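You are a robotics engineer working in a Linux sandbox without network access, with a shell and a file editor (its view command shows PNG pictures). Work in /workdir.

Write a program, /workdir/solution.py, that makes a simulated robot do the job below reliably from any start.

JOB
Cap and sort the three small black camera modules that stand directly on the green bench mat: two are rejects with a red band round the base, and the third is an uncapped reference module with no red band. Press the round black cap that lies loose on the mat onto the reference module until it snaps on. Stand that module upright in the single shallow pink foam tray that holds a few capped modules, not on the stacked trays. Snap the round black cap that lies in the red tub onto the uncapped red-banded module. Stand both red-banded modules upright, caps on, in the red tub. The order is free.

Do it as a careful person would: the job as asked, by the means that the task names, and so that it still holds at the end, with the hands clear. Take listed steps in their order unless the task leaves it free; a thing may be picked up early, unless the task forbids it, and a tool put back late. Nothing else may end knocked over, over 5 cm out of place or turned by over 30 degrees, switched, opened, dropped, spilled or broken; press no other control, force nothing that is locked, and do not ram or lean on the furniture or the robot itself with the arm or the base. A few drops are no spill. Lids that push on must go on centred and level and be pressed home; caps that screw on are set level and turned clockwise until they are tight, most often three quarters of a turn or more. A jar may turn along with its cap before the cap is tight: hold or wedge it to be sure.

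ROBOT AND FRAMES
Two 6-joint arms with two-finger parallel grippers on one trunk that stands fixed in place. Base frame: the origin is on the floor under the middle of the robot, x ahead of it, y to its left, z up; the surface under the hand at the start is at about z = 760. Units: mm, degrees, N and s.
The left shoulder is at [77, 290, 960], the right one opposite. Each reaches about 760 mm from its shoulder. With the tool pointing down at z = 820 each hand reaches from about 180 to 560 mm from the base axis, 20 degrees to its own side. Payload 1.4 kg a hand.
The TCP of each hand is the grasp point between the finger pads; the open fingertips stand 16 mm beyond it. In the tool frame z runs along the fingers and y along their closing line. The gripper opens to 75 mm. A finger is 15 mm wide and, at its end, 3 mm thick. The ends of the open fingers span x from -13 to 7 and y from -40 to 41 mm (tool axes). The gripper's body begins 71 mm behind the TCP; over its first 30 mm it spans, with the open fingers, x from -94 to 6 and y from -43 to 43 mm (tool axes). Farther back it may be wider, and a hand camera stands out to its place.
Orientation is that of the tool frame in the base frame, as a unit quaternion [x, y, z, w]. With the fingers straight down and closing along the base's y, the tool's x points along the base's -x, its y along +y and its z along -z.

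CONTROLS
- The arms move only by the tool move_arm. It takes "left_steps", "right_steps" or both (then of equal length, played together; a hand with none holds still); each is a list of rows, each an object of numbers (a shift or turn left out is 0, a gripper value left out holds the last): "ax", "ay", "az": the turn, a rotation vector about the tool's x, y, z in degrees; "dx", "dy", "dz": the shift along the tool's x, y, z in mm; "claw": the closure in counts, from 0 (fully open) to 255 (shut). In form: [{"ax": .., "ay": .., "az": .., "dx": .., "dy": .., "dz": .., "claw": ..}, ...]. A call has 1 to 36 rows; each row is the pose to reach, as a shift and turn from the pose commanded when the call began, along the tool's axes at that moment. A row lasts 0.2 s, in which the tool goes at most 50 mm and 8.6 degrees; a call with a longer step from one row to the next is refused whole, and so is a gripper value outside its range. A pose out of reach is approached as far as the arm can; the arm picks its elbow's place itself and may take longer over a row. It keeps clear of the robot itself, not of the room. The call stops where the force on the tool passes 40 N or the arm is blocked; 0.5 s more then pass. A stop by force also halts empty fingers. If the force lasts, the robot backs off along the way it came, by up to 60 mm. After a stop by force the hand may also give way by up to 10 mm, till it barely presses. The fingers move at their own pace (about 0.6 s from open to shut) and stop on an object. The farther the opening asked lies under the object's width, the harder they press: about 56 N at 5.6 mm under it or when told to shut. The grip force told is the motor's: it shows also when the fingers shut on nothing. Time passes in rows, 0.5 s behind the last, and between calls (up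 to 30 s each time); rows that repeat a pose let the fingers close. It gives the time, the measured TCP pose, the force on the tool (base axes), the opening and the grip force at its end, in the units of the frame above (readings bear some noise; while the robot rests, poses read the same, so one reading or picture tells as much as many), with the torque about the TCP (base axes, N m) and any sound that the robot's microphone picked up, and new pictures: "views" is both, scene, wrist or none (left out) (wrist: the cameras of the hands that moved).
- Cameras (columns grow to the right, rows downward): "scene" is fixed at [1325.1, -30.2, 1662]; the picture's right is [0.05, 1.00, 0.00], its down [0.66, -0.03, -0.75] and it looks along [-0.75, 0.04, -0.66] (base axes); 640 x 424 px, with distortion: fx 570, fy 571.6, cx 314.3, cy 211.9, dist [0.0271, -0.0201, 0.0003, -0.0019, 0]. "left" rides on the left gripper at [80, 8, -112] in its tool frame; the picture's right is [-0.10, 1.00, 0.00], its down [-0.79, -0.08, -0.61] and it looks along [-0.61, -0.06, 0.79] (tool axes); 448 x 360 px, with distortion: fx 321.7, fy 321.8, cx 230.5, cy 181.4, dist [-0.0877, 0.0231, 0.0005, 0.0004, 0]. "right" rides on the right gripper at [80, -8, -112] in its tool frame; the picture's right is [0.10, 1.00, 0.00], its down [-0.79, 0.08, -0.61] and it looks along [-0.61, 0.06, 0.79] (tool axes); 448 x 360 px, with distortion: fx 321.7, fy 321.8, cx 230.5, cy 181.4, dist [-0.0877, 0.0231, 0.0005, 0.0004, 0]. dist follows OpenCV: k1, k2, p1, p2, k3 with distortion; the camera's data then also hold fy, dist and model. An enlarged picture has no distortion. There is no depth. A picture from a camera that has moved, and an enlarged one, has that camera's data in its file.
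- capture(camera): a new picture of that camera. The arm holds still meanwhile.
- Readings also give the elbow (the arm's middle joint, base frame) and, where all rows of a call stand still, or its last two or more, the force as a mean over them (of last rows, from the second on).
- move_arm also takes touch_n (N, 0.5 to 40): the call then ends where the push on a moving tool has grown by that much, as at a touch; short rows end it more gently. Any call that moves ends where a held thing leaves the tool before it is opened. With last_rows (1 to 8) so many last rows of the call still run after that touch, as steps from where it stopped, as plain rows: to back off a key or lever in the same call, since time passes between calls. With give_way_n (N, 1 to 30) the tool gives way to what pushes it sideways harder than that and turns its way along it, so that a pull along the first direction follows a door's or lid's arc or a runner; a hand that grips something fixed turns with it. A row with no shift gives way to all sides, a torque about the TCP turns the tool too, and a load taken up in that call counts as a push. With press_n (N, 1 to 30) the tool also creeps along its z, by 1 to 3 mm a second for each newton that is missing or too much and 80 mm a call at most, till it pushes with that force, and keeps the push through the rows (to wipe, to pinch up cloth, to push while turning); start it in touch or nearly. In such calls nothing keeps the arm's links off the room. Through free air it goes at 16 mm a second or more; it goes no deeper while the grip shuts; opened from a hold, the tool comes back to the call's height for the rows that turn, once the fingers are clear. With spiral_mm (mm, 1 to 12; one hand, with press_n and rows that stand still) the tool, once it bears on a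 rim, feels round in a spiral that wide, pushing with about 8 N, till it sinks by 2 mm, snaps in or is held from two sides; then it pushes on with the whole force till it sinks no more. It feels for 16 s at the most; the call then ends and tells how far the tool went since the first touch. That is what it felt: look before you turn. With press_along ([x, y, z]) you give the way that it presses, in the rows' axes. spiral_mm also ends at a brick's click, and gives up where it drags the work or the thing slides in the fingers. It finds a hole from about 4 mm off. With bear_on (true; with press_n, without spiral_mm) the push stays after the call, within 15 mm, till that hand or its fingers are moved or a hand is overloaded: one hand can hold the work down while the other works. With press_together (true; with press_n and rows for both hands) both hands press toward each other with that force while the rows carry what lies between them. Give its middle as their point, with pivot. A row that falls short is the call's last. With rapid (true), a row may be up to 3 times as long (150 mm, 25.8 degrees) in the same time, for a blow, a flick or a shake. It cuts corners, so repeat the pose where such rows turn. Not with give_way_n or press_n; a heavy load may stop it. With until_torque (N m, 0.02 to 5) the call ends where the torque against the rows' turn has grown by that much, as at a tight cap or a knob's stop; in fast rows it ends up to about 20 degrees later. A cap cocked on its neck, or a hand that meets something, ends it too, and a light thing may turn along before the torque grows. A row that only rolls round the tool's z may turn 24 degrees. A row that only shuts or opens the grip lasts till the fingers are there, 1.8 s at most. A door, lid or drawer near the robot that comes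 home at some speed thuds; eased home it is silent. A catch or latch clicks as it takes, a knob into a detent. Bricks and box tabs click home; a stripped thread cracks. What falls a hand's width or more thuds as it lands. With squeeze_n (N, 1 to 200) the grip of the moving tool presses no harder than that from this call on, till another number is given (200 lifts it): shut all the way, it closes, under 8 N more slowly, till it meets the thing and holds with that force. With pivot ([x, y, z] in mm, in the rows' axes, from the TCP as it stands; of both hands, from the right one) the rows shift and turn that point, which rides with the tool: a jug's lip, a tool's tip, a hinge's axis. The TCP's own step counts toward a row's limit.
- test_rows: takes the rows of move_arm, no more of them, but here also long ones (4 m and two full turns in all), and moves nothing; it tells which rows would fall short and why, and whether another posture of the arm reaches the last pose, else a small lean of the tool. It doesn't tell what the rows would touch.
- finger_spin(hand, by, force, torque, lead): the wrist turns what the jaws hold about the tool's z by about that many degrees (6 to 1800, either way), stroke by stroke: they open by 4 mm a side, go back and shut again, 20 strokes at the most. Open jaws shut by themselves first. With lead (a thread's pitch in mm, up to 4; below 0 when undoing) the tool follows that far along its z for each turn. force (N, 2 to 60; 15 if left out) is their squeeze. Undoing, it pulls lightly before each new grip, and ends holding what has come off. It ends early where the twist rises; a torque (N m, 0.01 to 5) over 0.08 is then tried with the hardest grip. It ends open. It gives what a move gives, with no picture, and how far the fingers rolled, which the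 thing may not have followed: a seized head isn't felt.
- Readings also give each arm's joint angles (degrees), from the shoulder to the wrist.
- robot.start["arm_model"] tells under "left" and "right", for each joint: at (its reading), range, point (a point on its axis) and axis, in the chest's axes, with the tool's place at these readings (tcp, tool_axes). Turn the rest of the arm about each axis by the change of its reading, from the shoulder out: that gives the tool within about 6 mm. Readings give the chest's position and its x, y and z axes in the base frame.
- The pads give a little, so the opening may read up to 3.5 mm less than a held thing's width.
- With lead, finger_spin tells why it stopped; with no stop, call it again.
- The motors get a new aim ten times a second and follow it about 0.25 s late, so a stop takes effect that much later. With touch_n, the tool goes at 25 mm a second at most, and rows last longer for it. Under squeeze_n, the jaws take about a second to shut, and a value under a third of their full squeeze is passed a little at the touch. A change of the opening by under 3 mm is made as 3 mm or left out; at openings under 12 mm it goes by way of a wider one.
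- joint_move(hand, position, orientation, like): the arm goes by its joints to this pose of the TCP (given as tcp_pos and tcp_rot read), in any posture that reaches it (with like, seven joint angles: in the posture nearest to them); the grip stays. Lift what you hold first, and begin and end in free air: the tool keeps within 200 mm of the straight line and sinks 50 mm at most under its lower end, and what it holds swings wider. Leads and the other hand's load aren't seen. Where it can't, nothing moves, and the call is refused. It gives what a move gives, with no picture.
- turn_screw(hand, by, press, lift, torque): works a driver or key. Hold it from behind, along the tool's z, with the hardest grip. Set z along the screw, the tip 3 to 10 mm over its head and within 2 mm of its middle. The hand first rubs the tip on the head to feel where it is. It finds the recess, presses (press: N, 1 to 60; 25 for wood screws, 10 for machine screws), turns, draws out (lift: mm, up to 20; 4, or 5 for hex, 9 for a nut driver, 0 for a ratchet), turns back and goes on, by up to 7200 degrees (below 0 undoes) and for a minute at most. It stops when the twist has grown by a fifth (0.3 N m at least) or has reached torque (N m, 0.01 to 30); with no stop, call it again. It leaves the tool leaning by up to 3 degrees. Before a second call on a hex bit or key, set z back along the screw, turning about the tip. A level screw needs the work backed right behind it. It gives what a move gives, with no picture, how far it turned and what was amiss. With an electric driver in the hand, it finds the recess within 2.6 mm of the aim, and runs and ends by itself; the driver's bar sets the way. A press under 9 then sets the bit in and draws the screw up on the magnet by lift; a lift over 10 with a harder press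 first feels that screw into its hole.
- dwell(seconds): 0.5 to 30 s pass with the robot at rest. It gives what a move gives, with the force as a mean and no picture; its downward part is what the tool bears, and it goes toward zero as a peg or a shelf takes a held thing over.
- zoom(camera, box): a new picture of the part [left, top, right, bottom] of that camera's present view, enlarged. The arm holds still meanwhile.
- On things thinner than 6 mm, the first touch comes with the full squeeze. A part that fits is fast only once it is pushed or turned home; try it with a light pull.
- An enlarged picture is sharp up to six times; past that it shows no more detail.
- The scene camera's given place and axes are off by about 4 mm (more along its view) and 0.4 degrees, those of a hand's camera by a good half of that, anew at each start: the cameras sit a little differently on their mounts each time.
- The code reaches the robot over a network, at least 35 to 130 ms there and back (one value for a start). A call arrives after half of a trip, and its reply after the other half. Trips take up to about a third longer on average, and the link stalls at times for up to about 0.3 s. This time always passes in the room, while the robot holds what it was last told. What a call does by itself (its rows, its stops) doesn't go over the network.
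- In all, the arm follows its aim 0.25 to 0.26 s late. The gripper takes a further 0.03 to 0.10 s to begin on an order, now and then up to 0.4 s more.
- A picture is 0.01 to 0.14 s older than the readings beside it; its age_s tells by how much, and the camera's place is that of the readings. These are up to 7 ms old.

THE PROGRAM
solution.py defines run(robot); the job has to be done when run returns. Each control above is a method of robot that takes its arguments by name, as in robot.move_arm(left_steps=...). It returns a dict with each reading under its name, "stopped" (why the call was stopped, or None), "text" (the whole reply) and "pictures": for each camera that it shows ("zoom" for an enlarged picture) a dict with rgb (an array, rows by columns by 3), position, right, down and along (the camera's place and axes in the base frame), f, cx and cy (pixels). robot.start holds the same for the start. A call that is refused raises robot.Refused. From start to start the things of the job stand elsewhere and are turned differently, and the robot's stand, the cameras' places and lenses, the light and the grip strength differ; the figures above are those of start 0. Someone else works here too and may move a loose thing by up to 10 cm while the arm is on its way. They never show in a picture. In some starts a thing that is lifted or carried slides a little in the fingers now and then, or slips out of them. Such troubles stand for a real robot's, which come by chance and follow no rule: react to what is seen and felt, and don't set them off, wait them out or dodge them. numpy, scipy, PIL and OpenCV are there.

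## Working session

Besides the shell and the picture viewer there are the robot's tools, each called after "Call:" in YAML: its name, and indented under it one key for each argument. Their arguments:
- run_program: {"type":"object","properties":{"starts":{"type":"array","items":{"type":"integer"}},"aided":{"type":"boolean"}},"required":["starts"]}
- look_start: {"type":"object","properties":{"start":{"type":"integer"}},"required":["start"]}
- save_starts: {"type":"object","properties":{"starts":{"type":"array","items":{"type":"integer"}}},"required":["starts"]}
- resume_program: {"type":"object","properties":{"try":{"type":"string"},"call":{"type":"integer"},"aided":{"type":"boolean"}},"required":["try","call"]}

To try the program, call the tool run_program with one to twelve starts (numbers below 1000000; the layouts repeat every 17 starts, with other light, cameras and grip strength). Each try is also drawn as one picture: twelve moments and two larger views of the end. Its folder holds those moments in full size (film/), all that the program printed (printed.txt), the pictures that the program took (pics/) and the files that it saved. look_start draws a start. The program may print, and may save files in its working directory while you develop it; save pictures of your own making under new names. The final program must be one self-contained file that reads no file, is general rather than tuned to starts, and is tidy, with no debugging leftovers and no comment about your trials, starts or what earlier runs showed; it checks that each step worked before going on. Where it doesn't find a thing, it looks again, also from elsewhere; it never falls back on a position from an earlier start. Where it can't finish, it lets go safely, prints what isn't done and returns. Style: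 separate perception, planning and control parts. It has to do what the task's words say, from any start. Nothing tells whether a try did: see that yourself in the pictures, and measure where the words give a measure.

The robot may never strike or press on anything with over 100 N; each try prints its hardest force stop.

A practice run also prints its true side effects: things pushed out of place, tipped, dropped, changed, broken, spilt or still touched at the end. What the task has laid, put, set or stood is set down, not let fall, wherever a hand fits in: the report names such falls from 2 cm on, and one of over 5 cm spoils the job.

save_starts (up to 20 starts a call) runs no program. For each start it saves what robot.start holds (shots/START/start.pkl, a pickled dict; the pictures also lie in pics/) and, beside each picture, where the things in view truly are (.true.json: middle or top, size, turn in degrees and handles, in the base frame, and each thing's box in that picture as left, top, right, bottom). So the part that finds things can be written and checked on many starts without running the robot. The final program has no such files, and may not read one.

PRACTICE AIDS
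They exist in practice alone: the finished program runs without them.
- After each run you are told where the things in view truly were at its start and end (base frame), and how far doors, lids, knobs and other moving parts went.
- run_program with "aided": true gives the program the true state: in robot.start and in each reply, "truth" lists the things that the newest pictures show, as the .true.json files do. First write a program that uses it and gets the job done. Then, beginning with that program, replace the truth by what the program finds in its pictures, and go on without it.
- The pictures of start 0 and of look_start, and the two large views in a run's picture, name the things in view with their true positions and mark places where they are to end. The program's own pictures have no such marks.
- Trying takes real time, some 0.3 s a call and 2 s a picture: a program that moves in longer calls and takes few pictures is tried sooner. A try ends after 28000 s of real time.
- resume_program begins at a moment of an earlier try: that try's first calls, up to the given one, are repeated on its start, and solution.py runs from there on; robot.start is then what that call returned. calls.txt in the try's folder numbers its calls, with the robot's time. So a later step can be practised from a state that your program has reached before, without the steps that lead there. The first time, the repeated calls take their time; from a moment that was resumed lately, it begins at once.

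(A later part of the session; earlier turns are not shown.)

```bash
cd /workdir && ls runs/006_start0 runs/006_start0/film && cat runs/006_start0/dbg.txt | cut -c1-260 | head -150
```

```text
runs/006_start0:
calls.txt
dbg.txt
film
film.png
pics
printed.txt
rec.pkl
solution.py

runs/006_start0/film:
00_0s.png
01_6s.png
02_12s.png
03_23s.png
04_28s.png
05_33s.png
06_38s.png
07_43s.png
08_49s.png
09_63s.png
10_70s.png
11_75s.png
    mv r 2.2 [ 300. -330.  950.] err [-0.3 -0.9 -1.2] [-0.5 -0.1  0.2] F [5.  1.7 1.6] w 75.0
    mv l 4.9 [267.  84. 880.] err [-0.3  0.4 -1.6] [ 0.4 -0.3  0.1] F [ 0.6 -0.3  0.8] w 75.0
    mv l 6.1 [267.  84. 815.] err [-0.6  1.1  1. ] [ 0.2 -0.2  0.1] F [-1.1 -0.2  2.1] w 42.0
fingers [ 0.97  1.35 -3.01] 0.84 3
see [265.22  83.12 761.53] [ 1.45 -0.07] 0.39 4
    mv l 7.6 [266.6  83.1 809.5] err [-1.2  2.1 -0.4] [0.4 0.2 0.2] F [-3.3  2.   0.7] w 42.0
see [266.42  83.1  761.06] [ 0.12 -0.07] 0.53 6
{'stopped': None, 'text': 'left hand would fall short: row 2 (row 2: joint 4 at its end (1 is at the shoulder); short by 1.0 mm and 16.0 degrees; no clear posture reaches the last pose from here; it does with the tool turned by [-7.0, -24.0, -16.0] degrees abo
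    mv l 10.2 [359.5 149.  806.1] err [ 1.   1.3 -0.1] [ 0.2 -0.1  0.1] F [-0.3  0.3  2.4] w 42.0
see [360.19 149.89 760.66] [-0.14  0.25] 0.44 8
    mv l 11.6 [360.1 150.1 792.7] err [-0.4  0.4 -1.3] [-0.   0.4 -0.3] F [0.5 0.1 1.9] w 42.0
see [360.21 149.31 760.46] [ 0.01 -0.14] 0.61 10
    mv l 13.2 [360.2 149.2 777.5] err [-1.1  0.4  0. ] [-0.2  0.2 -0.1] F [0.7 0.4 2.1] w 42.0
see [359.48 148.12 760.16] [0.04 0.08] 0.62 12
cap in tool [-1.04 -1.05 17.35]
grip 24.6
see [359.91 149.76 760.29] [-0.33 -0.86] 0.62 14
cap in tool [-1.48  0.06 16.71]
    mv l 17.2 [358.6 150.3 812. ] err [ 0.3  0.6 -0.4] [-0.2  0.2 -0.1] F [ 0.6  0.4 -1.8] w 24.6
see [360.74 150.14 794.33] [-0.43 -0.27] 0.67 16
held [-2.02  0.24 17.26] [ 0.01 -0.01 -1.  ]
    mv l 19.4 [265.2  84.4 816.3] err [ 0.6 -0.7  0.4] [-0.1 -0.   0.2] F [ 5.6 -3.6 -1.8] w 24.6
    mv l 20.7 [268.2  84.4 801.3] err [1.6 0.1 1.7] [ 0.3  0.  -0.3] F [-0.2 -0.1  1.9] w 24.6
pair hover (3.0, 0) rel [ 3.81  0.63 25.1 ] cap in tool [-1.28  0.16 17.15] tilt [ 0.17 -0.4 ] M [266.74  83.06 760.73] 0.67 0.5 19
    mv l 22.6 [269.   83.9 794.9] err [-1.2 -0.1  3.3] [ 0.2  0.1 -0.1] F [ 1.4 -0.7  4.7] w 24.6
pair z 17 rel [ 2.75  1.33 20.85] cap in tool [-1.56 -0.06 16.95] tilt [ 0.09 -0.17] M [265.82  81.28 760.39] 0.63 0.49 21
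    mv l 24.2 [269.   83.9 790.9] err [-0.2  0.6  7.2] [0.2 0.1 0.1] F [ 1.7 -1.6  8. ] w 24.6
pair z 13 rel [ 2.8   1.26 20.64] cap in tool [-1.22 -0.27 17.06] tilt [ 0.11 -0.12] M [266.39  82.15 760.39] 0.65 0.47 23
    mv l 26.2 [265.6  85.  800.6] err [-2.9  0.6 -0.5] [0.1 0.2 0.2] F [-1.3  0.9  2.6] w 24.6
pair hover (0, 2.0) rel [-2.3   2.39 21.56] cap in tool [-1.47 -0.57 17.55] tilt [ 0.18 -0.07] M [265.29  81.7  760.99] 0.65 0.5 25
    mv l 27.9 [264.9  85.2 795.5] err [-1.2  1.3  2.6] [0.2 0.2 0.1] F [-0.6  0.6  4.7] w 24.6
pair z 17 rel [-2.55  2.63 20.49] cap in tool [-1.64  0.03 16.72] tilt [ 0.06 -0.1 ] M [267.11  82.7  760.88] 0.65 0.49 27
    mv l 29.5 [264.9  85.2 791.5] err [-1.3  1.1  6.4] [0.2 0.2 0.1] F [ 0.5 -1.   6.9] w 24.6
pair z 13 rel [-2.55  2.63 20.48] cap in tool [-1.62  0.08 16.71] tilt [-0.03 -0.06] M [267.03  82.54 760.7 ] 0.64 0.49 29
    mv l 31.4 [264.7  84.1 801.2] err [-1.1  1.3 -1.3] [ 0.  -0.2  0.1] F [-0.4 -0.1  2.5] w 24.6
pair hover (-2.0, 0) rel [-1.5   2.08 22.14] cap in tool [-1.63  0.23 16.87] tilt [-0.34  0.15] M [266.23  82.24 760.88] 0.64 0.52 31
    mv l 33.0 [263.2  83.3 794.8] err [0.  0.4 3.7] [0.  0.1 0.3] F [-1.6  2.4  2.7] w 24.6
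pair z 17 rel [-1.72  1.33 19.74] cap in tool [-1.23 -0.08 17.3 ] tilt [-0.4   0.42] M [265.44  81.37 761.45] 0.65 0.44 33
    mv l 34.5 [263.2  83.3 790.8] err [0.2 0.8 7.3] [0.1 0.1 0.1] F [-1.   1.2  8. ] w 24.6
pair z 13 rel [-1.87  1.58 20.34] cap in tool [-1.22 -0.17 17.23] tilt [-0.36  0.47] M [265.71  81.47 760.53] 0.65 0.51 35
    mv l 36.4 [265.8  82.6 800.4] err [ 1.3  1.1 -0.9] [-0.1 -0.3 -0.1] F [1.  0.1 1.1] w 24.6
pair hover (1.2, 0) rel [ 1.42  0.08 21.97] cap in tool [-1.54  0.2  16.7 ] tilt [-0.83  0.49] M [266.74  82.53 760.82] 0.65 0.51 37
    mv l 38.0 [267.   83.6 794.5] err [-0.2  0.1  3.7] [-0.  -0.1  0.1] F [-0.4  1.6  3.7] w 24.6
pair z 17 rel [ 0.94  0.61 20.93] cap in tool [-1.29  0.35 16.72] tilt [-0.36  0.24] M [266.79  82.32 760.53] 0.65 0.52 39
    mv l 39.6 [267.   83.6 790.5] err [-0.2  0.1  7.4] [ 0.3  0.  -0.1] F [-2.1  1.3  6.3] w 24.6
pair z 13 rel [ 0.95  0.58 20.82] cap in tool [-1.29  0.34 16.89] tilt [-0.07  0.04] M [266.73  82.43 760.18] 0.65 0.52 41
    mv l 41.7 [265.8  83.5 799.9] err [ 0.6 -0.5 -1.5] [0.  0.1 0.3] F [-2.7  3.1  1.1] w 24.6
pair hover (0, 0) rel [ 1.18 -0.51 20.74] cap in tool [-1.33 -0.65 16.73] tilt [0.11 0.02] M [265.4   82.04 760.93] 0.64 0.51 43
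    mv l 43.0 [265.2  83.5 794.7] err [ 1.6 -0.7  3.5] [ 0.1 -0.  -0.1] F [ 1.6 -1.3  3.6] w 24.6
pair z 17 rel [ 1.06 -0.42 20.91] cap in tool [-1.25 -0.54 16.67] tilt [ 0.04 -0.01] M [265.99  81.91 760.62] 0.65 0.53 45
    mv l 44.6 [265.2  83.5 790.7] err [ 0.8 -1.5  7.1] [ 0.1 -0.   0.2] F [ 0.9 -0.1  8.4] w 24.6
pair z 13 rel [ 1.12 -0.44 20.83] cap in tool [-1.34  0.06 16.68] tilt [-0.02 -0.06] M [265.62  81.49 760.28] 0.65 0.53 47
    mv l 46.2 [265.4  83.  788. ] err [ 0.9 -0.8  9.4] [ 0.1 -0.  -0.1] F [ 1.8 -1.1 10.6] w 24.6
pair F 3 rel [ 1.1  -0.43 20.75] cap in tool [-1.22 -0.03 16.68] tilt [ 0.47 -0.46] M [265.79  81.69 759.97] 0.63 0.52 49
lag [-0.21  2.26  1.58 -3.16 -0.4  -0.42] tau [ 0.16  3.3   2.38 -0.05 -0.04  0.01]
    mv l 47.7 [265.4  83.  788. ] err [ 2.9 -0.9  4.8] [-0.1 -0.4  0.2] F [ 0.6 -1.  10.5] w 24.0
pair F 6 rel [ 0.4   1.82 19.51] cap in tool [ 2.28 -0.08 13.38] tilt [ 3.22 -0.13] M [266.17  81.79 759.91] 0.16 0.51 51
lag [-0.11  2.36  1.49 -2.63 -0.52 -0.14] tau [-0.08  3.14  2.01 -0.24  0.08 -0.02]
    mv l 49.3 [265.4  83.  788. ] err [ 2.2 -1.3  4.1] [-0.3 -0.6 -0.3] F [ 1.7 -1.4 13.2] w 23.7
pair F 9 rel [ 3.55 -1.43 17.8 ] cap in tool [-2.22  0.05 14.44] tilt [-0.1  0.4] M [265.56  81.43 759.87] 0.16 0.52 53
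lag [ 0.14  3.06  1.5  -3.   -0.34 -0.11] tau [ 0.08  4.08  2.84 -0.11  0.01 -0.  ]
    mv l 51.0 [265.4  83.  788. ] err [ 2.5 -1.   3.6] [-0.3 -0.6 -0.2] F [-1.8  0.6 15.8] w 23.7
pair F 12 rel [ 2.58 -2.51 12.34] cap in tool [-2.25 -1.32 19.81] tilt [-1.8   1.82] M [265.85  81.8  759.47] 0.18 0.52 55
lag [-0.06  3.56  1.81 -3.87 -0.26  0.41] tau [-0.27  4.16  1.68 -1.16  0.2  -0.06]
    mv l 52.6 [265.4  83.  788. ] err [ 2.5 -1.7  3. ] [-0.3 -0.6 -0.2] F [ 0.1  1.7 18.7] w 23.7
pair F 15 rel [ 3.02 -1.2  14.78] cap in tool [-0.82 -0.37 16.79] tilt [2.32 0.89] M [265.12  81.5  759.43] 0.16 0.52 57
lag [ 0.02  4.06  2.12 -4.64 -0.18  0.39] tau [ 0.37  5.07  2.32 -1.18 -0.14  0.03]
    mv l 54.2 [265.4  83.  788. ] err [ 3.  -1.4  2.4] [-0.3 -0.7 -0.1] F [-1.9  1.  22.8] w 23.4
pair F 18 rel [-0.5   3.41 21.12] cap in tool [5.   0.35 9.91] tilt [-0.94 -3.68] M [265.68  81.95 759.34] 0.17 0.54 59
lag [-0.06  4.56  2.53 -5.41 -0.1   0.36] tau [-0.21  6.09  2.59 -1.58  0.2  -0.06]
    mv l 55.8 [265.4  83.  788. ] err [ 2.5 -1.8  1.9] [-0.2 -0.6 -0.3] F [-0.3  0.4 25.1] w 23.1
pair F 22 rel [ 4.39 -2.96 14.16] cap in tool [-2.94 -0.54 16.7 ] tilt [ 2.58 -1.08] M [265.1   81.55 759.06] 0.18 0.51 61
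lag [ 0.04  5.26  2.95 -6.17 -0.09  0.33] tau [ 0.02  6.99  3.53 -1.33  0.08 -0.02]
    mv l 57.4 [265.4  83.  788. ] err [ 3.4 -0.8  1.4] [-0.  -0.6  0.1] F [-1.5  1.3 28.8] w 23.1
pair F 26 rel [ 5.25 -3.56 10.18] cap in tool [-3.84 -0.27 20.81] tilt [ 1.61 -3.02] M [265.93  82.71 758.41] 0.17 0.48 63
lag [-0.11  5.95  3.36 -7.57  0.02  0.3 ] tau [-0.06  7.78  3.48 -1.86  0.13 -0.04]
    mv l 58.8 [265.4  83.  789. ] err [-1.2  3.3  2.9] [0.4 0.4 0.3] F [ 2.  -3.1  1.3] w 23.1
pair rest rel [ 3.86 -4.22 10.21] cap in tool [-5.31 -0.26 20.95] tilt [ 0.31 -2.35] M [263.41  86.58 760.67] 0.17 0.48 65
    mv l 60.5 [265.4  83.  803. ] err [-0.4  0.3  0.5] [0.1 0.1 0.2] F [ 0.9  0.6 -1.9] w 23.1
pair lifted rel [-7.39  9.39 25.22] cap in tool [-2.45 -0.55 18.37] tilt [ 3.89 -1.55] M [273.39  71.71 759.9 ] 0.19 0.22 67
    mv l 62.7 [265.4  83.  787. ] err [-0.1  0.7  5.9] [0.2 0.2 0.2] F [-0.8 -0.6  7.3] w 23.1
    mv l 66.1 [265.4  83.  827. ] err [ 2.4 -0.5  1.1] [ 0.  -0.2 -0.4] F [ 0.4  0.  -1.9] w 40.2
pair after rel [-1.16  0.57  8.5 ] cap in tool [ 7.17 -0.7  55.27] tilt [-2.3 -2.6] M [262.97  86.46 764.37] 0.15 0.55 71
    mv l 69.7 [300. 330. 950.] err [-1.2  0.  -2.3] [ 0.2  0.4 -0.2] F [-4.4 -1.3 -1. ] w 40.2
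    mv r 72.5 [338.  -86.5 910. ] err [ 0.   0.9 -1. ] [ 0.2  0.4 -0.1] F [-4.3 -4.8 -1.8] w 75.0
    mv r 73.9 [338.  -86.5 845. ] err [1.  1.9 0.5] [ 0.1 -0.1  0.2] F [1.7 2.5 1.8] w 42.0
fingers [0.73 2.79 2.62] 0.81 75
see [378.45 -65.91 764.03] [-3.04 -0.59] 0.48 76
see [299.99 -88.03 772.  ] [-2.77 -0.39] 0.54 77
distance 81.04 80.65
```

```bash
cd /workdir && wc -l src/* && cat src/a_head.py src/b_vision.py
```

```text
   54 src/a_head.py
  275 src/b_vision.py
   65 src/c_chain.py
  141 src/d_control.py
   64 src/x_exp1.py
   36 src/z_debug.py
  635 total
"""Cap two camera modules, then sort all three into the foam tray and the red tub.

Perception fits outline models of the parts to enlarged pictures, planning chooses
hands, postures and free places, control moves the soft arms, and the job part
strings the steps together and checks each of them.  Units: mm, degrees, N.
"""
import itertools
import math
from dataclasses import dataclass

import cv2
import numpy as np
from scipy.spatial.transform import Rotation

UP = np.array([0.0, 0.0, 1.0])
MAT_Z = 760.0
CAP_SEAT = 11.0          # height of a seated cap's rim over the module's foot
TURRET_TOP = 20.0        # height of an uncapped module
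TIP = 16.0               # the fingertips stand this far beyond the TCP
FULL_OPENING = 75.0


def unit(v):
    v = np.asarray(v, float)
    return v / np.maximum(np.linalg.norm(v, axis=-1, keepdims=True), 1e-12)


def turn(vector):
    """Rotation matrix of a rotation vector in radians."""
    return cv2.Rodrigues(np.asarray(vector, float))[0]


def turn_vector(matrix):
    return Rotation.from_matrix(matrix).as_rotvec()


def turn_onto(a, b):
    """The smallest rotation that takes direction a to direction b."""
    return turn(unit(np.cross(a, b)) * math.radians(angle_between(a, b)))


def angle_between(a, b):
    return math.degrees(math.atan2(np.linalg.norm(np.cross(a, b)), np.dot(a, b)))


def heading(yaw):
    return np.array([math.cos(math.radians(yaw)), math.sin(math.radians(yaw)), 0.0])


def apart(a, b):
    """Distance in the plane of the bench."""
    return math.hypot(a[0] - b[0], a[1] - b[1])


# --------------------------------------------------------------------------------------
# Perception: pictures and outline fitting
# --------------------------------------------------------------------------------------

class View:
    """A picture together with the camera that took it."""

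    def __init__(self, picture):
        self.rgb = picture["rgb"]
        self.eye = np.array(picture["position"], float)
        axes = np.array([picture["right"], picture["down"], picture["along"]], float).T
        self.axes = Rotation.from_matrix(axes).as_matrix()
        self.focal = np.array([picture["f"], picture.get("fy", picture["f"])], float)
        self.centre = np.array([picture["cx"], picture["cy"]], float)
        self.dist = picture.get("dist")
        self.size = np.array(self.rgb.shape[1::-1])
        self._tones = {}

    def project(self, points):
        local = (points - self.eye) @ self.axes
        xy = local[..., :2] / np.maximum(local[..., 2:], 1.0)
        if self.dist is not None:
            k1, k2, p1, p2, k3 = self.dist
            x, y = np.moveaxis(np.clip(xy, -1.3, 1.3), -1, 0)
            r2 = x * x + y * y
            gain = 1 + r2 * (k1 + r2 * (k2 + r2 * k3))
            xy = np.stack([x * gain + 2 * p1 * x * y + p2 * (r2 + 2 * x * x),
                           y * gain + p1 * (r2 + 2 * y * y) + 2 * p2 * x * y], -1)
        return xy * self.focal + self.centre

    def shows(self, points, margin=0):
        pixels = self.project(points)
        return np.all((pixels >= margin) & (pixels <= self.size - 1 - margin), -1)

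    def scale(self, point):
        """Pixels per mm at a point."""
        return self.focal[0] / max((point - self.eye) @ self.axes[:, 2], 1.0)

    def at_height(self, point, z):
        """Where the line of sight through a point crosses the height z."""
        ray = point - self.eye
        return self.eye + ray * (z - self.eye[2]) / ray[2]

    def tone(self, sigma):
        if sigma not in self._tones:
            self._tones[sigma] = cv2.GaussianBlur(self.rgb.astype(np.float32) + 25, (0, 0), sigma)
        return self._tones[sigma]

    def colours(self, points):
        """The picture's colours at a (rows, columns, 3) grid of points."""
        return sample(self.rgb.astype(np.float32), self.project(points))


def sample(image, pixels):
    pixels = pixels.astype(np.float32)
    return cv2.remap(image, pixels[..., 0], pixels[..., 1], cv2.INTER_LINEAR,
                     borderMode=cv2.BORDER_REPLICATE)


def edge_normals(view, points, tangents):
    pixels = view.project(points)
    along = unit(view.project(points + 0.1 * tangents) - pixels)
    return pixels, np.c_[-along[:, 1], along[:, 0]]


def find_edges(view, pixels, normals, reach, polarity):
    """Offset (pixels, along the normal) and weight of the likeliest edge near each pixel."""
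    sigma = 0.8 if reach < 4 else 1.3
    steps = np.arange(-math.ceil(reach) - 2, math.ceil(reach) + 2.01, 0.5)
    line = pixels[:, None] + normals[:, None] * steps[:, None]
    along = np.c_[normals[:, 1], -normals[:, 0]][:, None]
    profile = sum(sample(view.tone(sigma), line + k * along) for k in (-1.5, 0, 1.5))
    slope = (profile[:, 2:] - profile[:, :-2]) / profile.mean((1, 2))[:, None, None]
    wrong_way = slope.sum(2) * polarity[:, None] < 0
    strength = np.linalg.norm(slope, axis=2) * np.where(wrong_way, 0.1, 1.0)
    before, here, after = strength[:, :-2], strength[:, 1:-1], strength[:, 2:]
    steps = steps[2:-2]
    peak = (here > before) & (here >= after) & (np.abs(steps) <= reach)
    merit = np.where(peak, np.sqrt(here) * np.exp(-0.5 * (steps / (0.6 * reach)) ** 2), 0)
    best = np.arange(len(pixels)), merit.argmax(1)
    a, b, c = before[best], here[best], after[best]
    found = merit[best] > 0
    offset = steps[best[1]] + 0.25 * (a - c) / np.minimum(a - 2 * b + c, -1e-9)
    contrast = np.where(found, b * sigma, 0)
    return np.where(found, offset, 0), contrast ** 2 / (contrast ** 2 + 0.03 ** 2)


def align_step(view, points, tangents, polarity, motions, reach, stiffness, pull):
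    """One robust least-squares step of an outline onto the picture's edges.

    motions holds, for each unknown, how it moves the points; stiffness and pull are
    the prior on the step.  Returns the step and how well each point then lies on an edge.
    """
    pixels, normals = edge_normals(view, points, tangents)
    offset, trust = find_edges(view, pixels, normals, reach, polarity)
    trust = trust * view.shows(points)
    slopes = np.array([((view.project(points + 1e-3 * m) - pixels) * normals).sum(1) * 1e3
                       for m in motions]).T
    step = np.zeros(len(motions))
    for width in (0.6, 0.3, 0.3, 0.3):
        weight = trust / (1 + ((offset - slopes @ step) / (width * reach)) ** 2) ** 2
        step = np.linalg.solve(slopes.T @ (slopes * weight[:, None]) + np.diag(stiffness),
                               slopes.T @ (weight * offset) + stiffness * pull)
    return step, weight


@dataclass(frozen=True)
class Shape:
    """A round part: its circular edges and its solid profile."""
    rings: tuple             # radius, height, brightness step inward on the near side
    profile: tuple           # radius, height
    plain_rings: tuple       # the rings that are hard to mistake for others
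    waist: float             # the height about which the rings lie


CAP = Shape(
    rings=((12.40, 0.0, 0), (12.14, 7.00, 1), (10.91, 7.54, -1), (10.54, 9.98, 0),
           (10.06, 10.67, 1), (9.32, 10.89, 0), (7.31, 10.91, 0), (6.37, 10.97, 0)),
    profile=((12.40, 0.0), (12.14, 7.00), (10.91, 7.54), (10.54, 9.98), (10.06, 10.67),
             (9.32, 10.89)),
    plain_rings=(1, 2), waist=7.0)
MODULE = Shape(
    rings=((13.00, 0.0, 0), (13.04, 7.11, 0), (12.75, 7.16, -1), (11.61, 7.81, -1),
           (11.62, 9.72, 1), (11.21, 10.20, 0)),
    profile=((13.00, 0.0), (13.04, 7.11), (11.61, 7.81), (11.62, 9.72), (11.21, 10.20),
             (10.40, 10.80), (10.40, TURRET_TOP)),
    plain_rings=(0, 1, 2), waist=5.0)


@dataclass
class Fit:
    """A shape at a pose (middle of its foot, and its axis), and how well the picture agrees."""
    shape: Shape
    foot: np.ndarray
    axis: np.ndarray
    score: float = 0.0

    def frame(self, view):
        """Axes with x toward the camera and z along the part."""
        toward = view.eye - self.foot
        toward = unit(toward - self.axis * (toward @ self.axis))
        return np.c_[toward, np.cross(self.axis, toward), self.axis]

    def varied(self, view, tip=0.0, roll=0.0, nearer=0.0):
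        """The pose tilted about its waist and moved along the line of sight."""
        axis = unit(self.frame(view) @ [tip, roll, 1.0])
        foot = self.foot + self.shape.waist * (self.axis - axis)
        return Fit(self.shape, foot + nearer * unit(view.eye - foot), axis)

    def hides(self, view, points, margin):
        """Which of the points lie behind this part."""
        distances = np.r_[0.5, 1, 2, np.arange(3, 48, 1.5)]
        rays = points[:, None] + unit(view.eye - points)[:, None] * distances[:, None]
        local = (rays - self.foot) @ self.frame(view)
        radii, heights = np.array(self.shape.profile).T
        radius = np.interp(local[..., 2], heights, radii + margin, left=0, right=0)
        return (np.hypot(local[..., 0], local[..., 1]) < radius).any(1)

    def outline(self, view, count, plain=False, behind=None):
        """Visible edge points, their tangents and the expected sign of their contrast."""
        frame, rings = self.frame(view), np.array(self.shape.rings)
        chosen = rings[list(self.shape.plain_rings)] if plain else rings
        angle = np.tile((np.arange(count) + 0.5) * 2 * np.pi / count, len(chosen))
        radius, height, step = np.repeat(chosen, count, 0).T
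        polarity = np.where(np.cos(angle) > 0.35, -step, 0)
        tangents = np.c_[-np.sin(angle), np.cos(angle), np.zeros(len(angle))]
        if not plain or 0 in self.shape.plain_rings:
            share = np.tile(np.linspace(0.2, 0.8, 4), 2)[:, None]
            flank = rings[0] * (1 - share) + rings[1] * share
            distance = max((view.eye - self.foot) @ frame[:, 0], 2 * rings[0, 0])
            angle = np.r_[angle, np.repeat([-1, 1], 4) * np.arccos(flank[:, 0] / distance)]
            radius, height = np.r_[radius, flank[:, 0]], np.r_[height, flank[:, 1]]
            polarity = np.r_[polarity, np.zeros(8)]
            tangents = np.r_[tangents, np.tile(UP, (8, 1))]
        points = np.c_[radius * np.cos(angle), radius * np.sin(angle), height] @ frame.T + self.foot
        seen = ~self.hides(view, points, -0.12)
        if behind is not None:
            seen &= ~behind.hides(view, points, 0.4)
        return points[seen], tangents[seen] @ frame.T, polarity[seen]


def refine(view, fit, reaches, count=64, plain=False, behind=None, axis=None, axis_error=10.0):
    """Draw a fit onto the picture's edges, looking less far (mm) at each round."""
    expected = fit.axis if axis is None else axis
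    stiffness = np.array([1e-3] * 3 + [1 / math.radians(axis_error) ** 2] * 2)
    for reach in reaches:
        points, tangents, polarity = fit.outline(view, count, plain, behind)
        if len(points) < count // 3:
            return Fit(fit.shape, fit.foot, fit.axis)
        across = fit.frame(view)[:, :2]
        motions = list(np.eye(3)) + [np.cross(a, points - fit.foot) for a in across.T]
        pull = np.r_[0, 0, 0, np.cross(fit.axis, expected) @ across]
        step, weight = align_step(view, points, tangents, polarity, motions,
                                  max(reach * view.scale(fit.foot), 1.5), stiffness, pull)
        fit = Fit(fit.shape, fit.foot + step[:3], turn(across @ step[3:]) @ fit.axis, weight.mean())
    return fit


def match_outline(view, guess, radius, count, behind=None):
    """The best few sideways shifts of a guess, by the direction of the picture's edges."""
    scale = view.scale(guess.foot)
    shrink = min(1.0, 3.0 / scale)
    image = cv2.resize(np.log(view.tone(0.8)), None, fx=shrink, fy=shrink,
                       interpolation=cv2.INTER_AREA)
    gx, gy = cv2.Sobel(image, cv2.CV_32F, 1, 0) / 8, cv2.Sobel(image, cv2.CV_32F, 0, 1) / 8
    xx, yy, xy = (gx * gx).sum(2), (gy * gy).sum(2), (gx * gy).sum(2)
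    span = int(radius * scale * shrink)
    pad = 2 * span + 1
    straight, slanted = (np.pad(m / (xx + yy + 0.03 ** 2), pad) for m in (xx - yy, 2 * xy))
    points, tangents, _ = guess.outline(view, 48, behind=behind)
    pixels, normals = edge_normals(view, points, tangents)
    pixels = np.round((pixels + 0.5) * shrink - 0.5).astype(int)
    pixels = np.clip(pixels, -span, np.array(image.shape[1::-1]) + span) + pad
    votes = np.zeros((2 * span + 1, 2 * span + 1), np.float32)
    for (u, v), (nx, ny) in zip(pixels, normals):
        window = np.s_[v - span:v + span + 1, u - span:u + span + 1]
        votes += (nx * nx - ny * ny) * straight[window] + 2 * nx * ny * slanted[window]
    found = []
    for _ in range(count):
        v, u = np.unravel_index(votes.argmax(), votes.shape)
        shift = view.axes[:, :2] @ [u - span, v - span] / (scale * shrink)
        found.append(Fit(guess.shape, guess.foot + shift, guess.axis, votes[v, u] / max(len(pixels), 1)))
        cv2.circle(votes, (int(u), int(v)), 4, -1e3, -1)
    return found


def fit_part(view, guess, radius, behind=None, axis_error=10.0):
    """The pose of a part that lies within radius (mm) of the guess."""
    prior = dict(behind=behind, axis=guess.axis, axis_error=axis_error)
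    tips = (-0.08, -0.04, 0.0, 0.04, 0.08) if axis_error > 2 else (0.0,)
    tries = []
    for shifted in match_outline(view, guess, radius, 4, behind):
        for nearer in (-4.0, 4.0):
            rough = refine(view, shifted.varied(view, nearer=nearer), (1.5, 1.2, 0.8, 0.5), 48,
                           plain=True, behind=behind, axis_error=0.1)
            if all(np.linalg.norm(rough.foot - other.foot) > 0.5 for other in tries):
                tries.append(rough)
    best = max((refine(view, rough.varied(view, tip), (0.6, 0.5, 0.4, 0.3), 36, **prior)
                for rough in tries for tip in tips), key=lambda f: f.score)
    changes = [(0, 0, 0), (0, 0, 3), (0, 0, -3)]
    if axis_error > 2:
        changes += [(0.035, 0, 0), (-0.035, 0, 0), (0, 0.035, 0), (0, -0.035, 0)]
    for _ in range(3):
        last = best.score
        best = max((refine(view, best.varied(view, *change), (0.5, 0.4, 0.35, 0.3, 0.3), **prior)
                    for change in changes), key=lambda f: f.score)
        if best.score < last + 0.03:
            break
    return best


FINGER_OUTLINE = np.array([(5.8, 7.2, -10.0), (6.1, 2.45, 15.5), (5.3, 0.0, 15.9),
                           (-5.4, 0.0, 16.1), (-19.2, 0.0, 0.0)])


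def fit_fingers(view, tcp, tool, opening):
    """How far (tool axes) the fingertips appear from where the camera's mount puts them."""
    points, tangents = [], []
    for mirror in ([1, 1, 1], [1, -1, 1]):
        corners = (FINGER_OUTLINE + [0, opening / 2, 0]) * mirror
        for a, b, count in zip(corners, corners[1:], (12, 4, 5, 10)):
            points += [a + (b - a) * (k + 0.75) / (count + 0.5) for k in range(count)]
            tangents += [unit(b - a)] * count
    points, tangents = tcp + np.array(points) @ tool.T, np.array(tangents) @ tool.T
    results = []
    for start in itertools.product((-3.5, 0.0, 3.5), repeat=3):
        shift = np.array(start)
        for reach in (2.2, 1.8, 1.3, 1.0, 0.8, 0.6):
            step, weight = align_step(view, points + tool @ shift, tangents, np.zeros(len(points)),
                                      tool.T, max(reach * view.scale(tcp), 1.5), np.full(3, 0.05), 0)
            shift = shift + step
        results.append((shift, weight.mean()))
    return max(results, key=lambda r: r[1])
```

```bash
cd /workdir && cat src/c_chain.py src/d_control.py src/x_exp1.py src/z_debug.py
```

```text
# --------------------------------------------------------------------------------------
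# Planning
# --------------------------------------------------------------------------------------

class Chain:
    """The kinematics of one arm."""

    JOINTS = [0, 1, 3, 4, 5, 6]
    WEIGHTS = np.array([1.0, 1.0, 1.0, 4.0, 4.0, 4.0])

    def __init__(self, start, side):
        model = start["arm_model"][side]
        chest, origin = np.array(start["chest axes"], float), np.array(start["chest position"], float)
        self.home = np.array(model["at"])[self.JOINTS]
        self.limits = np.array(model["range"])[self.JOINTS].T
        self.points = np.array(model["point"])[self.JOINTS] @ chest + origin
        self.axes = unit(np.array(model["axis"])[self.JOINTS] @ chest)
        self.tcp = np.array(model["tcp"]) @ chest + origin
        self.tool = Rotation.from_matrix((np.array(model["tool_axes"]) @ chest).T).as_matrix()
        self.shoulder = self.points[0]

    def forward(self, joints):
        """The TCP, the tool's axes and their change (mm, degrees) per degree of each joint."""
        rotation, shift, points, axes = np.eye(3), np.zeros(3), [], []
        for axis, point, angle in zip(self.axes, self.points, np.radians(joints - self.home)):
            points.append(rotation @ point + shift)
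            axes.append(rotation @ axis)
            rotation = rotation @ turn(axis * angle)
            shift = points[-1] - rotation @ point
        tcp, axes = rotation @ self.tcp + shift, np.array(axes)
        jacobian = np.r_[np.radians(np.cross(axes, tcp - np.array(points))).T, axes.T]
        return tcp, rotation @ self.tool, jacobian

    def solve(self, position, tool, joints):
        """Joint angles for a pose, and by how much they miss it."""
        for _ in range(60):
            tcp, axes, jacobian = self.forward(joints)
            error = np.r_[position - tcp, np.degrees(turn_vector(tool @ axes.T))] * self.WEIGHTS
            if np.abs(error).max() < 0.01:
                break
            jacobian = jacobian * self.WEIGHTS[:, None]
            step = np.linalg.solve(jacobian.T @ jacobian + 0.01 * np.eye(6), jacobian.T @ error)
            joints = np.clip(joints + step * min(1.0, 15 / max(np.abs(step).max(), 1e-9)), *self.limits)
        return joints, np.linalg.norm(error)

    def torques(self, joints, force):
        """Joint torques (N m) that make the TCP push with a force."""
        return np.degrees(self.forward(joints)[2][:3]).T @ force / 1000

    def between(self, a, b):
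        """Poses from joint angles a (left out) to b, in steps that a row allows."""
        (p, r, _), (q, s, _) = self.forward(a), self.forward(b)
        rows = math.ceil(max(np.linalg.norm(q - p) / 46,
                             math.degrees(np.linalg.norm(turn_vector(s @ r.T))) / 8, 1))
        return [self.forward(a + (b - a) * k / rows)[:2] for k in range(1, rows)] + [(q, s)]

    def bearing(self, point):
        return math.degrees(math.atan2(*(point - self.shoulder)[1::-1]))


def tool_axes(yaw, pitch=0.0):
    """Fingers down, the camera looking out along yaw, the fingers tipped that way by pitch."""
    return turn(math.radians(yaw) * UP) @ turn([0, -math.radians(pitch), 0]) @ np.diag([-1.0, 1.0, -1.0])


# --------------------------------------------------------------------------------------
# Control
# --------------------------------------------------------------------------------------

class Trouble(Exception):
    """A step did not work out; the job looks at the bench again and goes on from there."""


class Arm:
    """One soft arm with its hand camera.

    Poses are those of the readings, turned about the TCP by the lean that the hand
    camera has measured, so that z is truly upright.
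    """

    FRICTION = np.array([0.22, 0.66, 0.42, 0.27, 0.30, 0.36])   # degrees a joint trails its aim
    STIFFNESS = np.array([80.0, 80.0, 80.0, 10.0, 10.0, 10.0])  # N m per radian

    def __init__(self, robot, side):
        self.robot, self.side = robot, side
        self.chain = Chain(robot.start, side)
        self.lens = View(robot.start["pictures"][side])
        self.lean = np.eye(3)
        self.mount = None                 # correction of the camera's place, tool axes
        self.offset = np.zeros(3)         # this arm's frame less the scene camera's
        self.trail = np.array([-self.FRICTION, self.FRICTION])
        self.read(robot.start)
        self.lens.eye = (self.lens.eye - self.tcp) @ self.read_tool
        self.lens.axes = self.read_tool.T @ self.lens.axes
        self.aim = self.tcp, self.read_tool
        self.anchored = True

    def read(self, reply):
        self.tcp = np.array(reply[self.side + "_tcp_pos"], float)
        self.read_tool = Rotation.from_quat(reply[self.side + "_tcp_rot"]).as_matrix()
        self.joints = np.array(reply[self.side + "_joint angles"], float)[Chain.JOINTS]
        self.force = np.array(reply[self.side + "_wrist_force"], float)
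        self.opening = reply[self.side + "_width"]
        self.text = reply["text"]

    @property
    def tool(self):
        return self.lean @ self.read_tool

    def send(self, poses, opening=None, **options):
        """Command a list of poses (in the readings' frame), one a row."""
        for first in range(0, len(poses), 36):
            origin, axes = self.aim
            rows = []
            for position, rotation in poses[first:first + 36]:
                values = np.r_[(position - origin) @ axes, np.degrees(turn_vector(axes.T @ rotation))]
                rows.append(dict(zip(("dx", "dy", "dz", "ax", "ay", "az"), map(float, values))))
                if opening is not None:
                    rows[-1]["claw"] = round(255 * (1 - opening / FULL_OPENING))
            reply = self.robot.move_arm(**{self.side + "_steps": rows}, **options)
            self.read(reply)
            self.aim = position, rotation
            log_move(self, reply)  #DBG
            if reply["stopped"] or "out of reach" in reply["text"]:
                self.aim, self.anchored = (self.tcp, self.read_tool), False
                raise Trouble(f"the {self.side} arm stopped short: {reply['stopped'] or 'out of reach'}")

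    def anchor(self):
        """In free air, make the commanded pose known again after a call that stopped short."""
        pose = self.tcp, self.read_tool
        self.read(self.robot.joint_move(
            hand=self.side, position=pose[0].tolist(),
            orientation=Rotation.from_matrix(pose[1]).as_quat().tolist()))
        self.aim, self.anchored = pose, True

    def follow(self, path, opening=None, free=True, force=None):
        """Follow a list of poses, one a row, leading each joint by what friction holds it back."""
        joints = self.chain.solve(self.tcp, self.read_tool, self.joints)[0]
        last_aim = self.chain.solve(*self.aim, joints)[0]
        lead = np.clip(last_aim - joints, *self.trail)
        run = np.zeros(6)
        poses = []
        for position, tool in path:
            goal, miss = self.chain.solve(position, self.lean.T @ tool, joints)
            if miss > 1.0:
                raise Trouble(f"a pose is out of the {self.side} arm's reach")
            change, joints = goal - joints, goal
            lead = np.clip(lead + 6 * change, *self.trail)
            run = np.where(run * change < -1e-3, change, run + change)
            aim = goal + lead
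            if force is not None:
                aim = aim + np.degrees(self.chain.torques(goal, force) / self.STIFFNESS)
            poses += self.chain.between(last_aim, aim)
            last_aim = aim
        self.send(poses, opening)
        if free and self.anchored:
            lag = last_aim - self.chain.solve(self.tcp, self.read_tool, self.joints)[0]
            for j in np.flatnonzero(np.abs(run) > 0.8):
                way = int(run[j] > 0)
                seen = np.clip(lag[j] * np.sign(run[j]), 0.0, 2.5 * self.FRICTION[j])
                self.trail[way, j] += 0.3 * (seen * np.sign(run[j]) - self.trail[way, j])
        log_follow(self, path[-1])  #DBG

    def move(self, *stops, speed=120.0, **options):
        """Go in straight lines through the stops, each a TCP position and a tool orientation."""
        path, (position, tool) = [], (self.tcp, self.tool)
        for goal, goal_tool in stops:
            twist = turn_vector(goal_tool @ tool.T)
            rows = math.ceil(max(np.linalg.norm(goal - position) / (0.2 * speed),
                                 math.degrees(np.linalg.norm(twist)) / 5, 1))
            for share in np.arange(1, rows + 1) / rows:
                share -= 0.4 * math.sin(2 * math.pi * share) / (2 * math.pi)
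                path.append((position + share * (goal - position), turn(share * twist) @ tool))
            position, tool = goal, goal_tool
        self.follow(path, **options)

    def grip(self, opening, **options):
        self.send([self.aim] * 5, opening, **options)

    def correct(self, view):
        """Put a hand camera's picture into this arm's upright frame."""
        eye = view.eye - self.tcp - (0 if self.mount is None else self.read_tool @ self.mount)
        view.eye, view.axes = self.tcp + self.lean @ eye, self.lean @ view.axes
        return view

    def look(self, point, radius):
        """An enlarged picture of what lies within radius of a point."""
        local = (point - self.tcp) @ self.tool + (0 if self.mount is None else self.mount)
        return self.correct(enlarge(self.robot, self.side, self.lens, local, radius))

    def level_by(self, fit):
        """Learn the hand's lean from a part that stands upright; returns its foot after that."""
        change = turn_onto(fit.axis, UP)
        self.lean = change @ self.lean
        return self.tcp + change @ (fit.foot - self.tcp)


def enlarge(robot, camera, view, point, radius):
    """An enlarged picture, from a camera placed as in view, of a ball round the point."""
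    half_height = min(radius * view.scale(point), view.size[1] / 2)
    half = half_height * view.size / view.size[1]
    middle = np.clip(view.project(point), half, view.size - half)
    box = [int(round(v)) for v in np.r_[middle - half, middle + half]]
    return View(robot.zoom(camera=camera, box=box)["pictures"]["zoom"])


def prepare(arm, P):
    tool = tool_axes(arm.chain.bearing(P))
    arm.move((P + UP * 120, tool))
    arm.move((P + UP * 55, tool), opening=42)
    v = arm.look(arm.tcp + arm.tool[:, 2] * 8, 30)
    arm.mount, sc = fit_fingers(v, arm.tcp, arm.tool, arm.opening)
    note("fingers", arm.mount, sc, keep("fingers", v))
    return tool

def see(arm, shape, P, rad=20):
    v = arm.look(P + UP * 8, rad + 16); f = fit_part(v, Fit(shape, P, UP), rad)
    note("see", f.foot, np.degrees(f.axis[:2]), f.score, keep("see", v, a=f))
    return f

def pair(arm, held, M, tag=""):
    g = Fit(CAP, arm.tcp + arm.tool @ held[0], arm.tool @ held[1])
    v = arm.look((g.foot + M) / 2 + UP * 5, 24)
    c = fit_part(v, g, 6); m = fit_part(v, Fit(MODULE, M, UP), 6, behind=c, axis_error=0.1)
    note("pair", tag, "rel", c.foot - m.foot, "cap in tool", (c.foot - arm.tcp) @ arm.tool, "tilt", np.degrees(c.axis[:2]), "M", m.foot, c.score, m.score, keep("pair", v, a=c, b=m))
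    return c, m

def run(robot):
    T = truth_things(robot.start)
    L, R = Arm(robot, "left"), Arm(robot, "right")
    R.move((np.array([300, -330, 950.]), tool_axes(0)))
    arm = L
    tool = prepare(arm, T["ref"])
    M = arm.level_by(see(arm, MODULE, T["ref"])); arm.move((M + UP * 48, tool))
    M = arm.level_by(see(arm, MODULE, M, 6)); mtool = tool; mlean = arm.lean
    o = robot.test_rows(left_steps=[dict(dz=-20), dict(dz=-20, ay=50)]); note(o)
    P = T["cap"] + M - T["ref"]; tool = tool_axes(arm.chain.bearing(P))
    arm.move((arm.tcp + UP * 15, mtool), (P + UP * 60, tool), (P + UP * 45, tool))
    P = arm.level_by(see(arm, CAP, P)); arm.move((P + UP * 32, tool), speed=40)
    P = arm.level_by(see(arm, CAP, P, 6)); arm.move((P + UP * 17, tool), speed=40)
    f = see(arm, CAP, P, 6); note("cap in tool", (f.foot - arm.tcp) @ arm.tool)
    arm.grip(0); note("grip", arm.opening)
    f = see(arm, CAP, P, 6); note("cap in tool", (f.foot - arm.tcp) @ arm.tool)
    arm.move((arm.tcp + UP * 35, tool), speed=60)
    f = see(arm, CAP, f.foot + UP * 35, 6); held = (f.foot - arm.tcp) @ arm.tool, f.axis @ arm.tool; note("held", *held)
    arm.lean = mlean
    tool = turn_onto(mtool @ held[1], UP) @ mtool
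    at = lambda z, d=0: (M + UP * z + d - tool @ held[0], tool)
    arm.move(at(38))
    for off in ((3.0, 0), (0, 2.0), (-2.0, 0), (1.2, 0), (0, 0)):
        d = np.array([*off, 0.])
        arm.move(at(34, d), at(23, d), speed=40)
        c, m = pair(arm, held, M, f"hover {off}"); M = m.foot
        held = (c.foot - arm.tcp) @ arm.tool, c.axis @ arm.tool
        for z in (17, 13):
            arm.move(at(z, d), speed=20, free=False); c, m = pair(arm, held, M, f"z {z}")
        M = m.foot
    for F in (3, 6, 9, 12, 15, 18, 22, 26):
        arm.follow([at(11)] * 2, free=False, force=-UP * F); c, m = pair(arm, held, M, f"F {F}")
        note("lag", arm.chain.solve(*arm.aim, arm.joints)[0] - arm.joints, "tau", arm.chain.torques(arm.joints, -arm.force))
        if "click" in arm.text or "snap" in arm.text: break
    arm.move(at(12), speed=20, free=False); pair(arm, held, M, "rest")
    arm.move(at(26), speed=40); pair(arm, held, M + UP * 15, "lifted")
    arm.move(at(10), speed=20, free=False); arm.grip(40); arm.move(at(50))
    pair(arm, ((M + UP * 11 - arm.tcp) @ arm.tool, UP @ arm.tool), M, "after")
    # two things in one pose, for scale
    L.move((np.array([300, 330, 950.]), tool_axes(0)))
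    P = (T["ng"] + T["ngcap"]) / 2; prepare(R, P + [0, 0, 30])
    a = see(R, MODULE, T["ng"]); b = see(R, CAP, T["ngcap"] + UP * 11)
    note("distance", np.linalg.norm(a.foot - (b.foot - 11 * b.axis)), np.linalg.norm(T["ng"] - T["ngcap"]))
import pickle
np.set_printoptions(suppress=True, precision=2, linewidth=200)
_LOG = open("dbg.txt", "w", buffering=1)
_REC = []
def note(*a):
    print(*[round(float(x), 2) if isinstance(x, (float, np.floating)) else x for x in a], file=_LOG)
def log_move(arm, reply):
    extra = [l for l in reply["text"].split("\n") if not l.startswith(("left_", "right_", "chest", "time_s")) and "joints allow" not in l]
    if extra or reply["stopped"]:
        note("   !!", reply["time_s"], extra, reply["stopped"])
    _REC.append(("move", arm.side, arm.aim, {k: v for k, v in reply.items() if k != "pictures"}))
    arm.time = reply["time_s"]
def log_follow(arm, goal):
    note("    mv", arm.side[0], arm.time, goal[0].round(1), "err", (arm.tcp - goal[0]).round(1), np.degrees(turn_vector(arm.tool @ goal[1].T)).round(1), "F", arm.force, "w", arm.opening)
def keep(tag, view, **kw):
    v = View.__new__(View); v.__dict__.update(view.__dict__); v._tones = {}
    kw = {k: (dict(shape="CAP" if x.shape is CAP else "MODULE", foot=x.foot, axis=x.axis, score=x.score) if isinstance(x, Fit) else x) for k, x in kw.items()}
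    _REC.append(("view", tag, dict(v.__dict__), kw))
    return len(_REC) - 1
def truth_things(s):
    T = s['truth']; out = {}
    caps = [t for t in T if t['name'] == 'round cap']
    for t in T:
        c = t.get('centre')
        if t['name'] == 'reference module': out['ref'] = np.r_[c[:2], 760.]
        if t['name'].startswith('red-banded'):
            out['ngcap' if any(apart(x['centre'], c) < 3 for x in caps) else 'ng'] = np.r_[c[:2], 760.]
        if t['name'] == 'round cap' and c[2] < 768: out['cap'] = np.r_[c[:2], 760.]
        if t['name'] == 'round cap' and 768 < c[2] < 772: out['tubcap'] = np.r_[c[:2], 764.]
    return out
_run = run
def run(robot):
    try:
        _run(robot)
    finally:
        pickle.dump(_REC, open("rec.pkl", "wb"))
```

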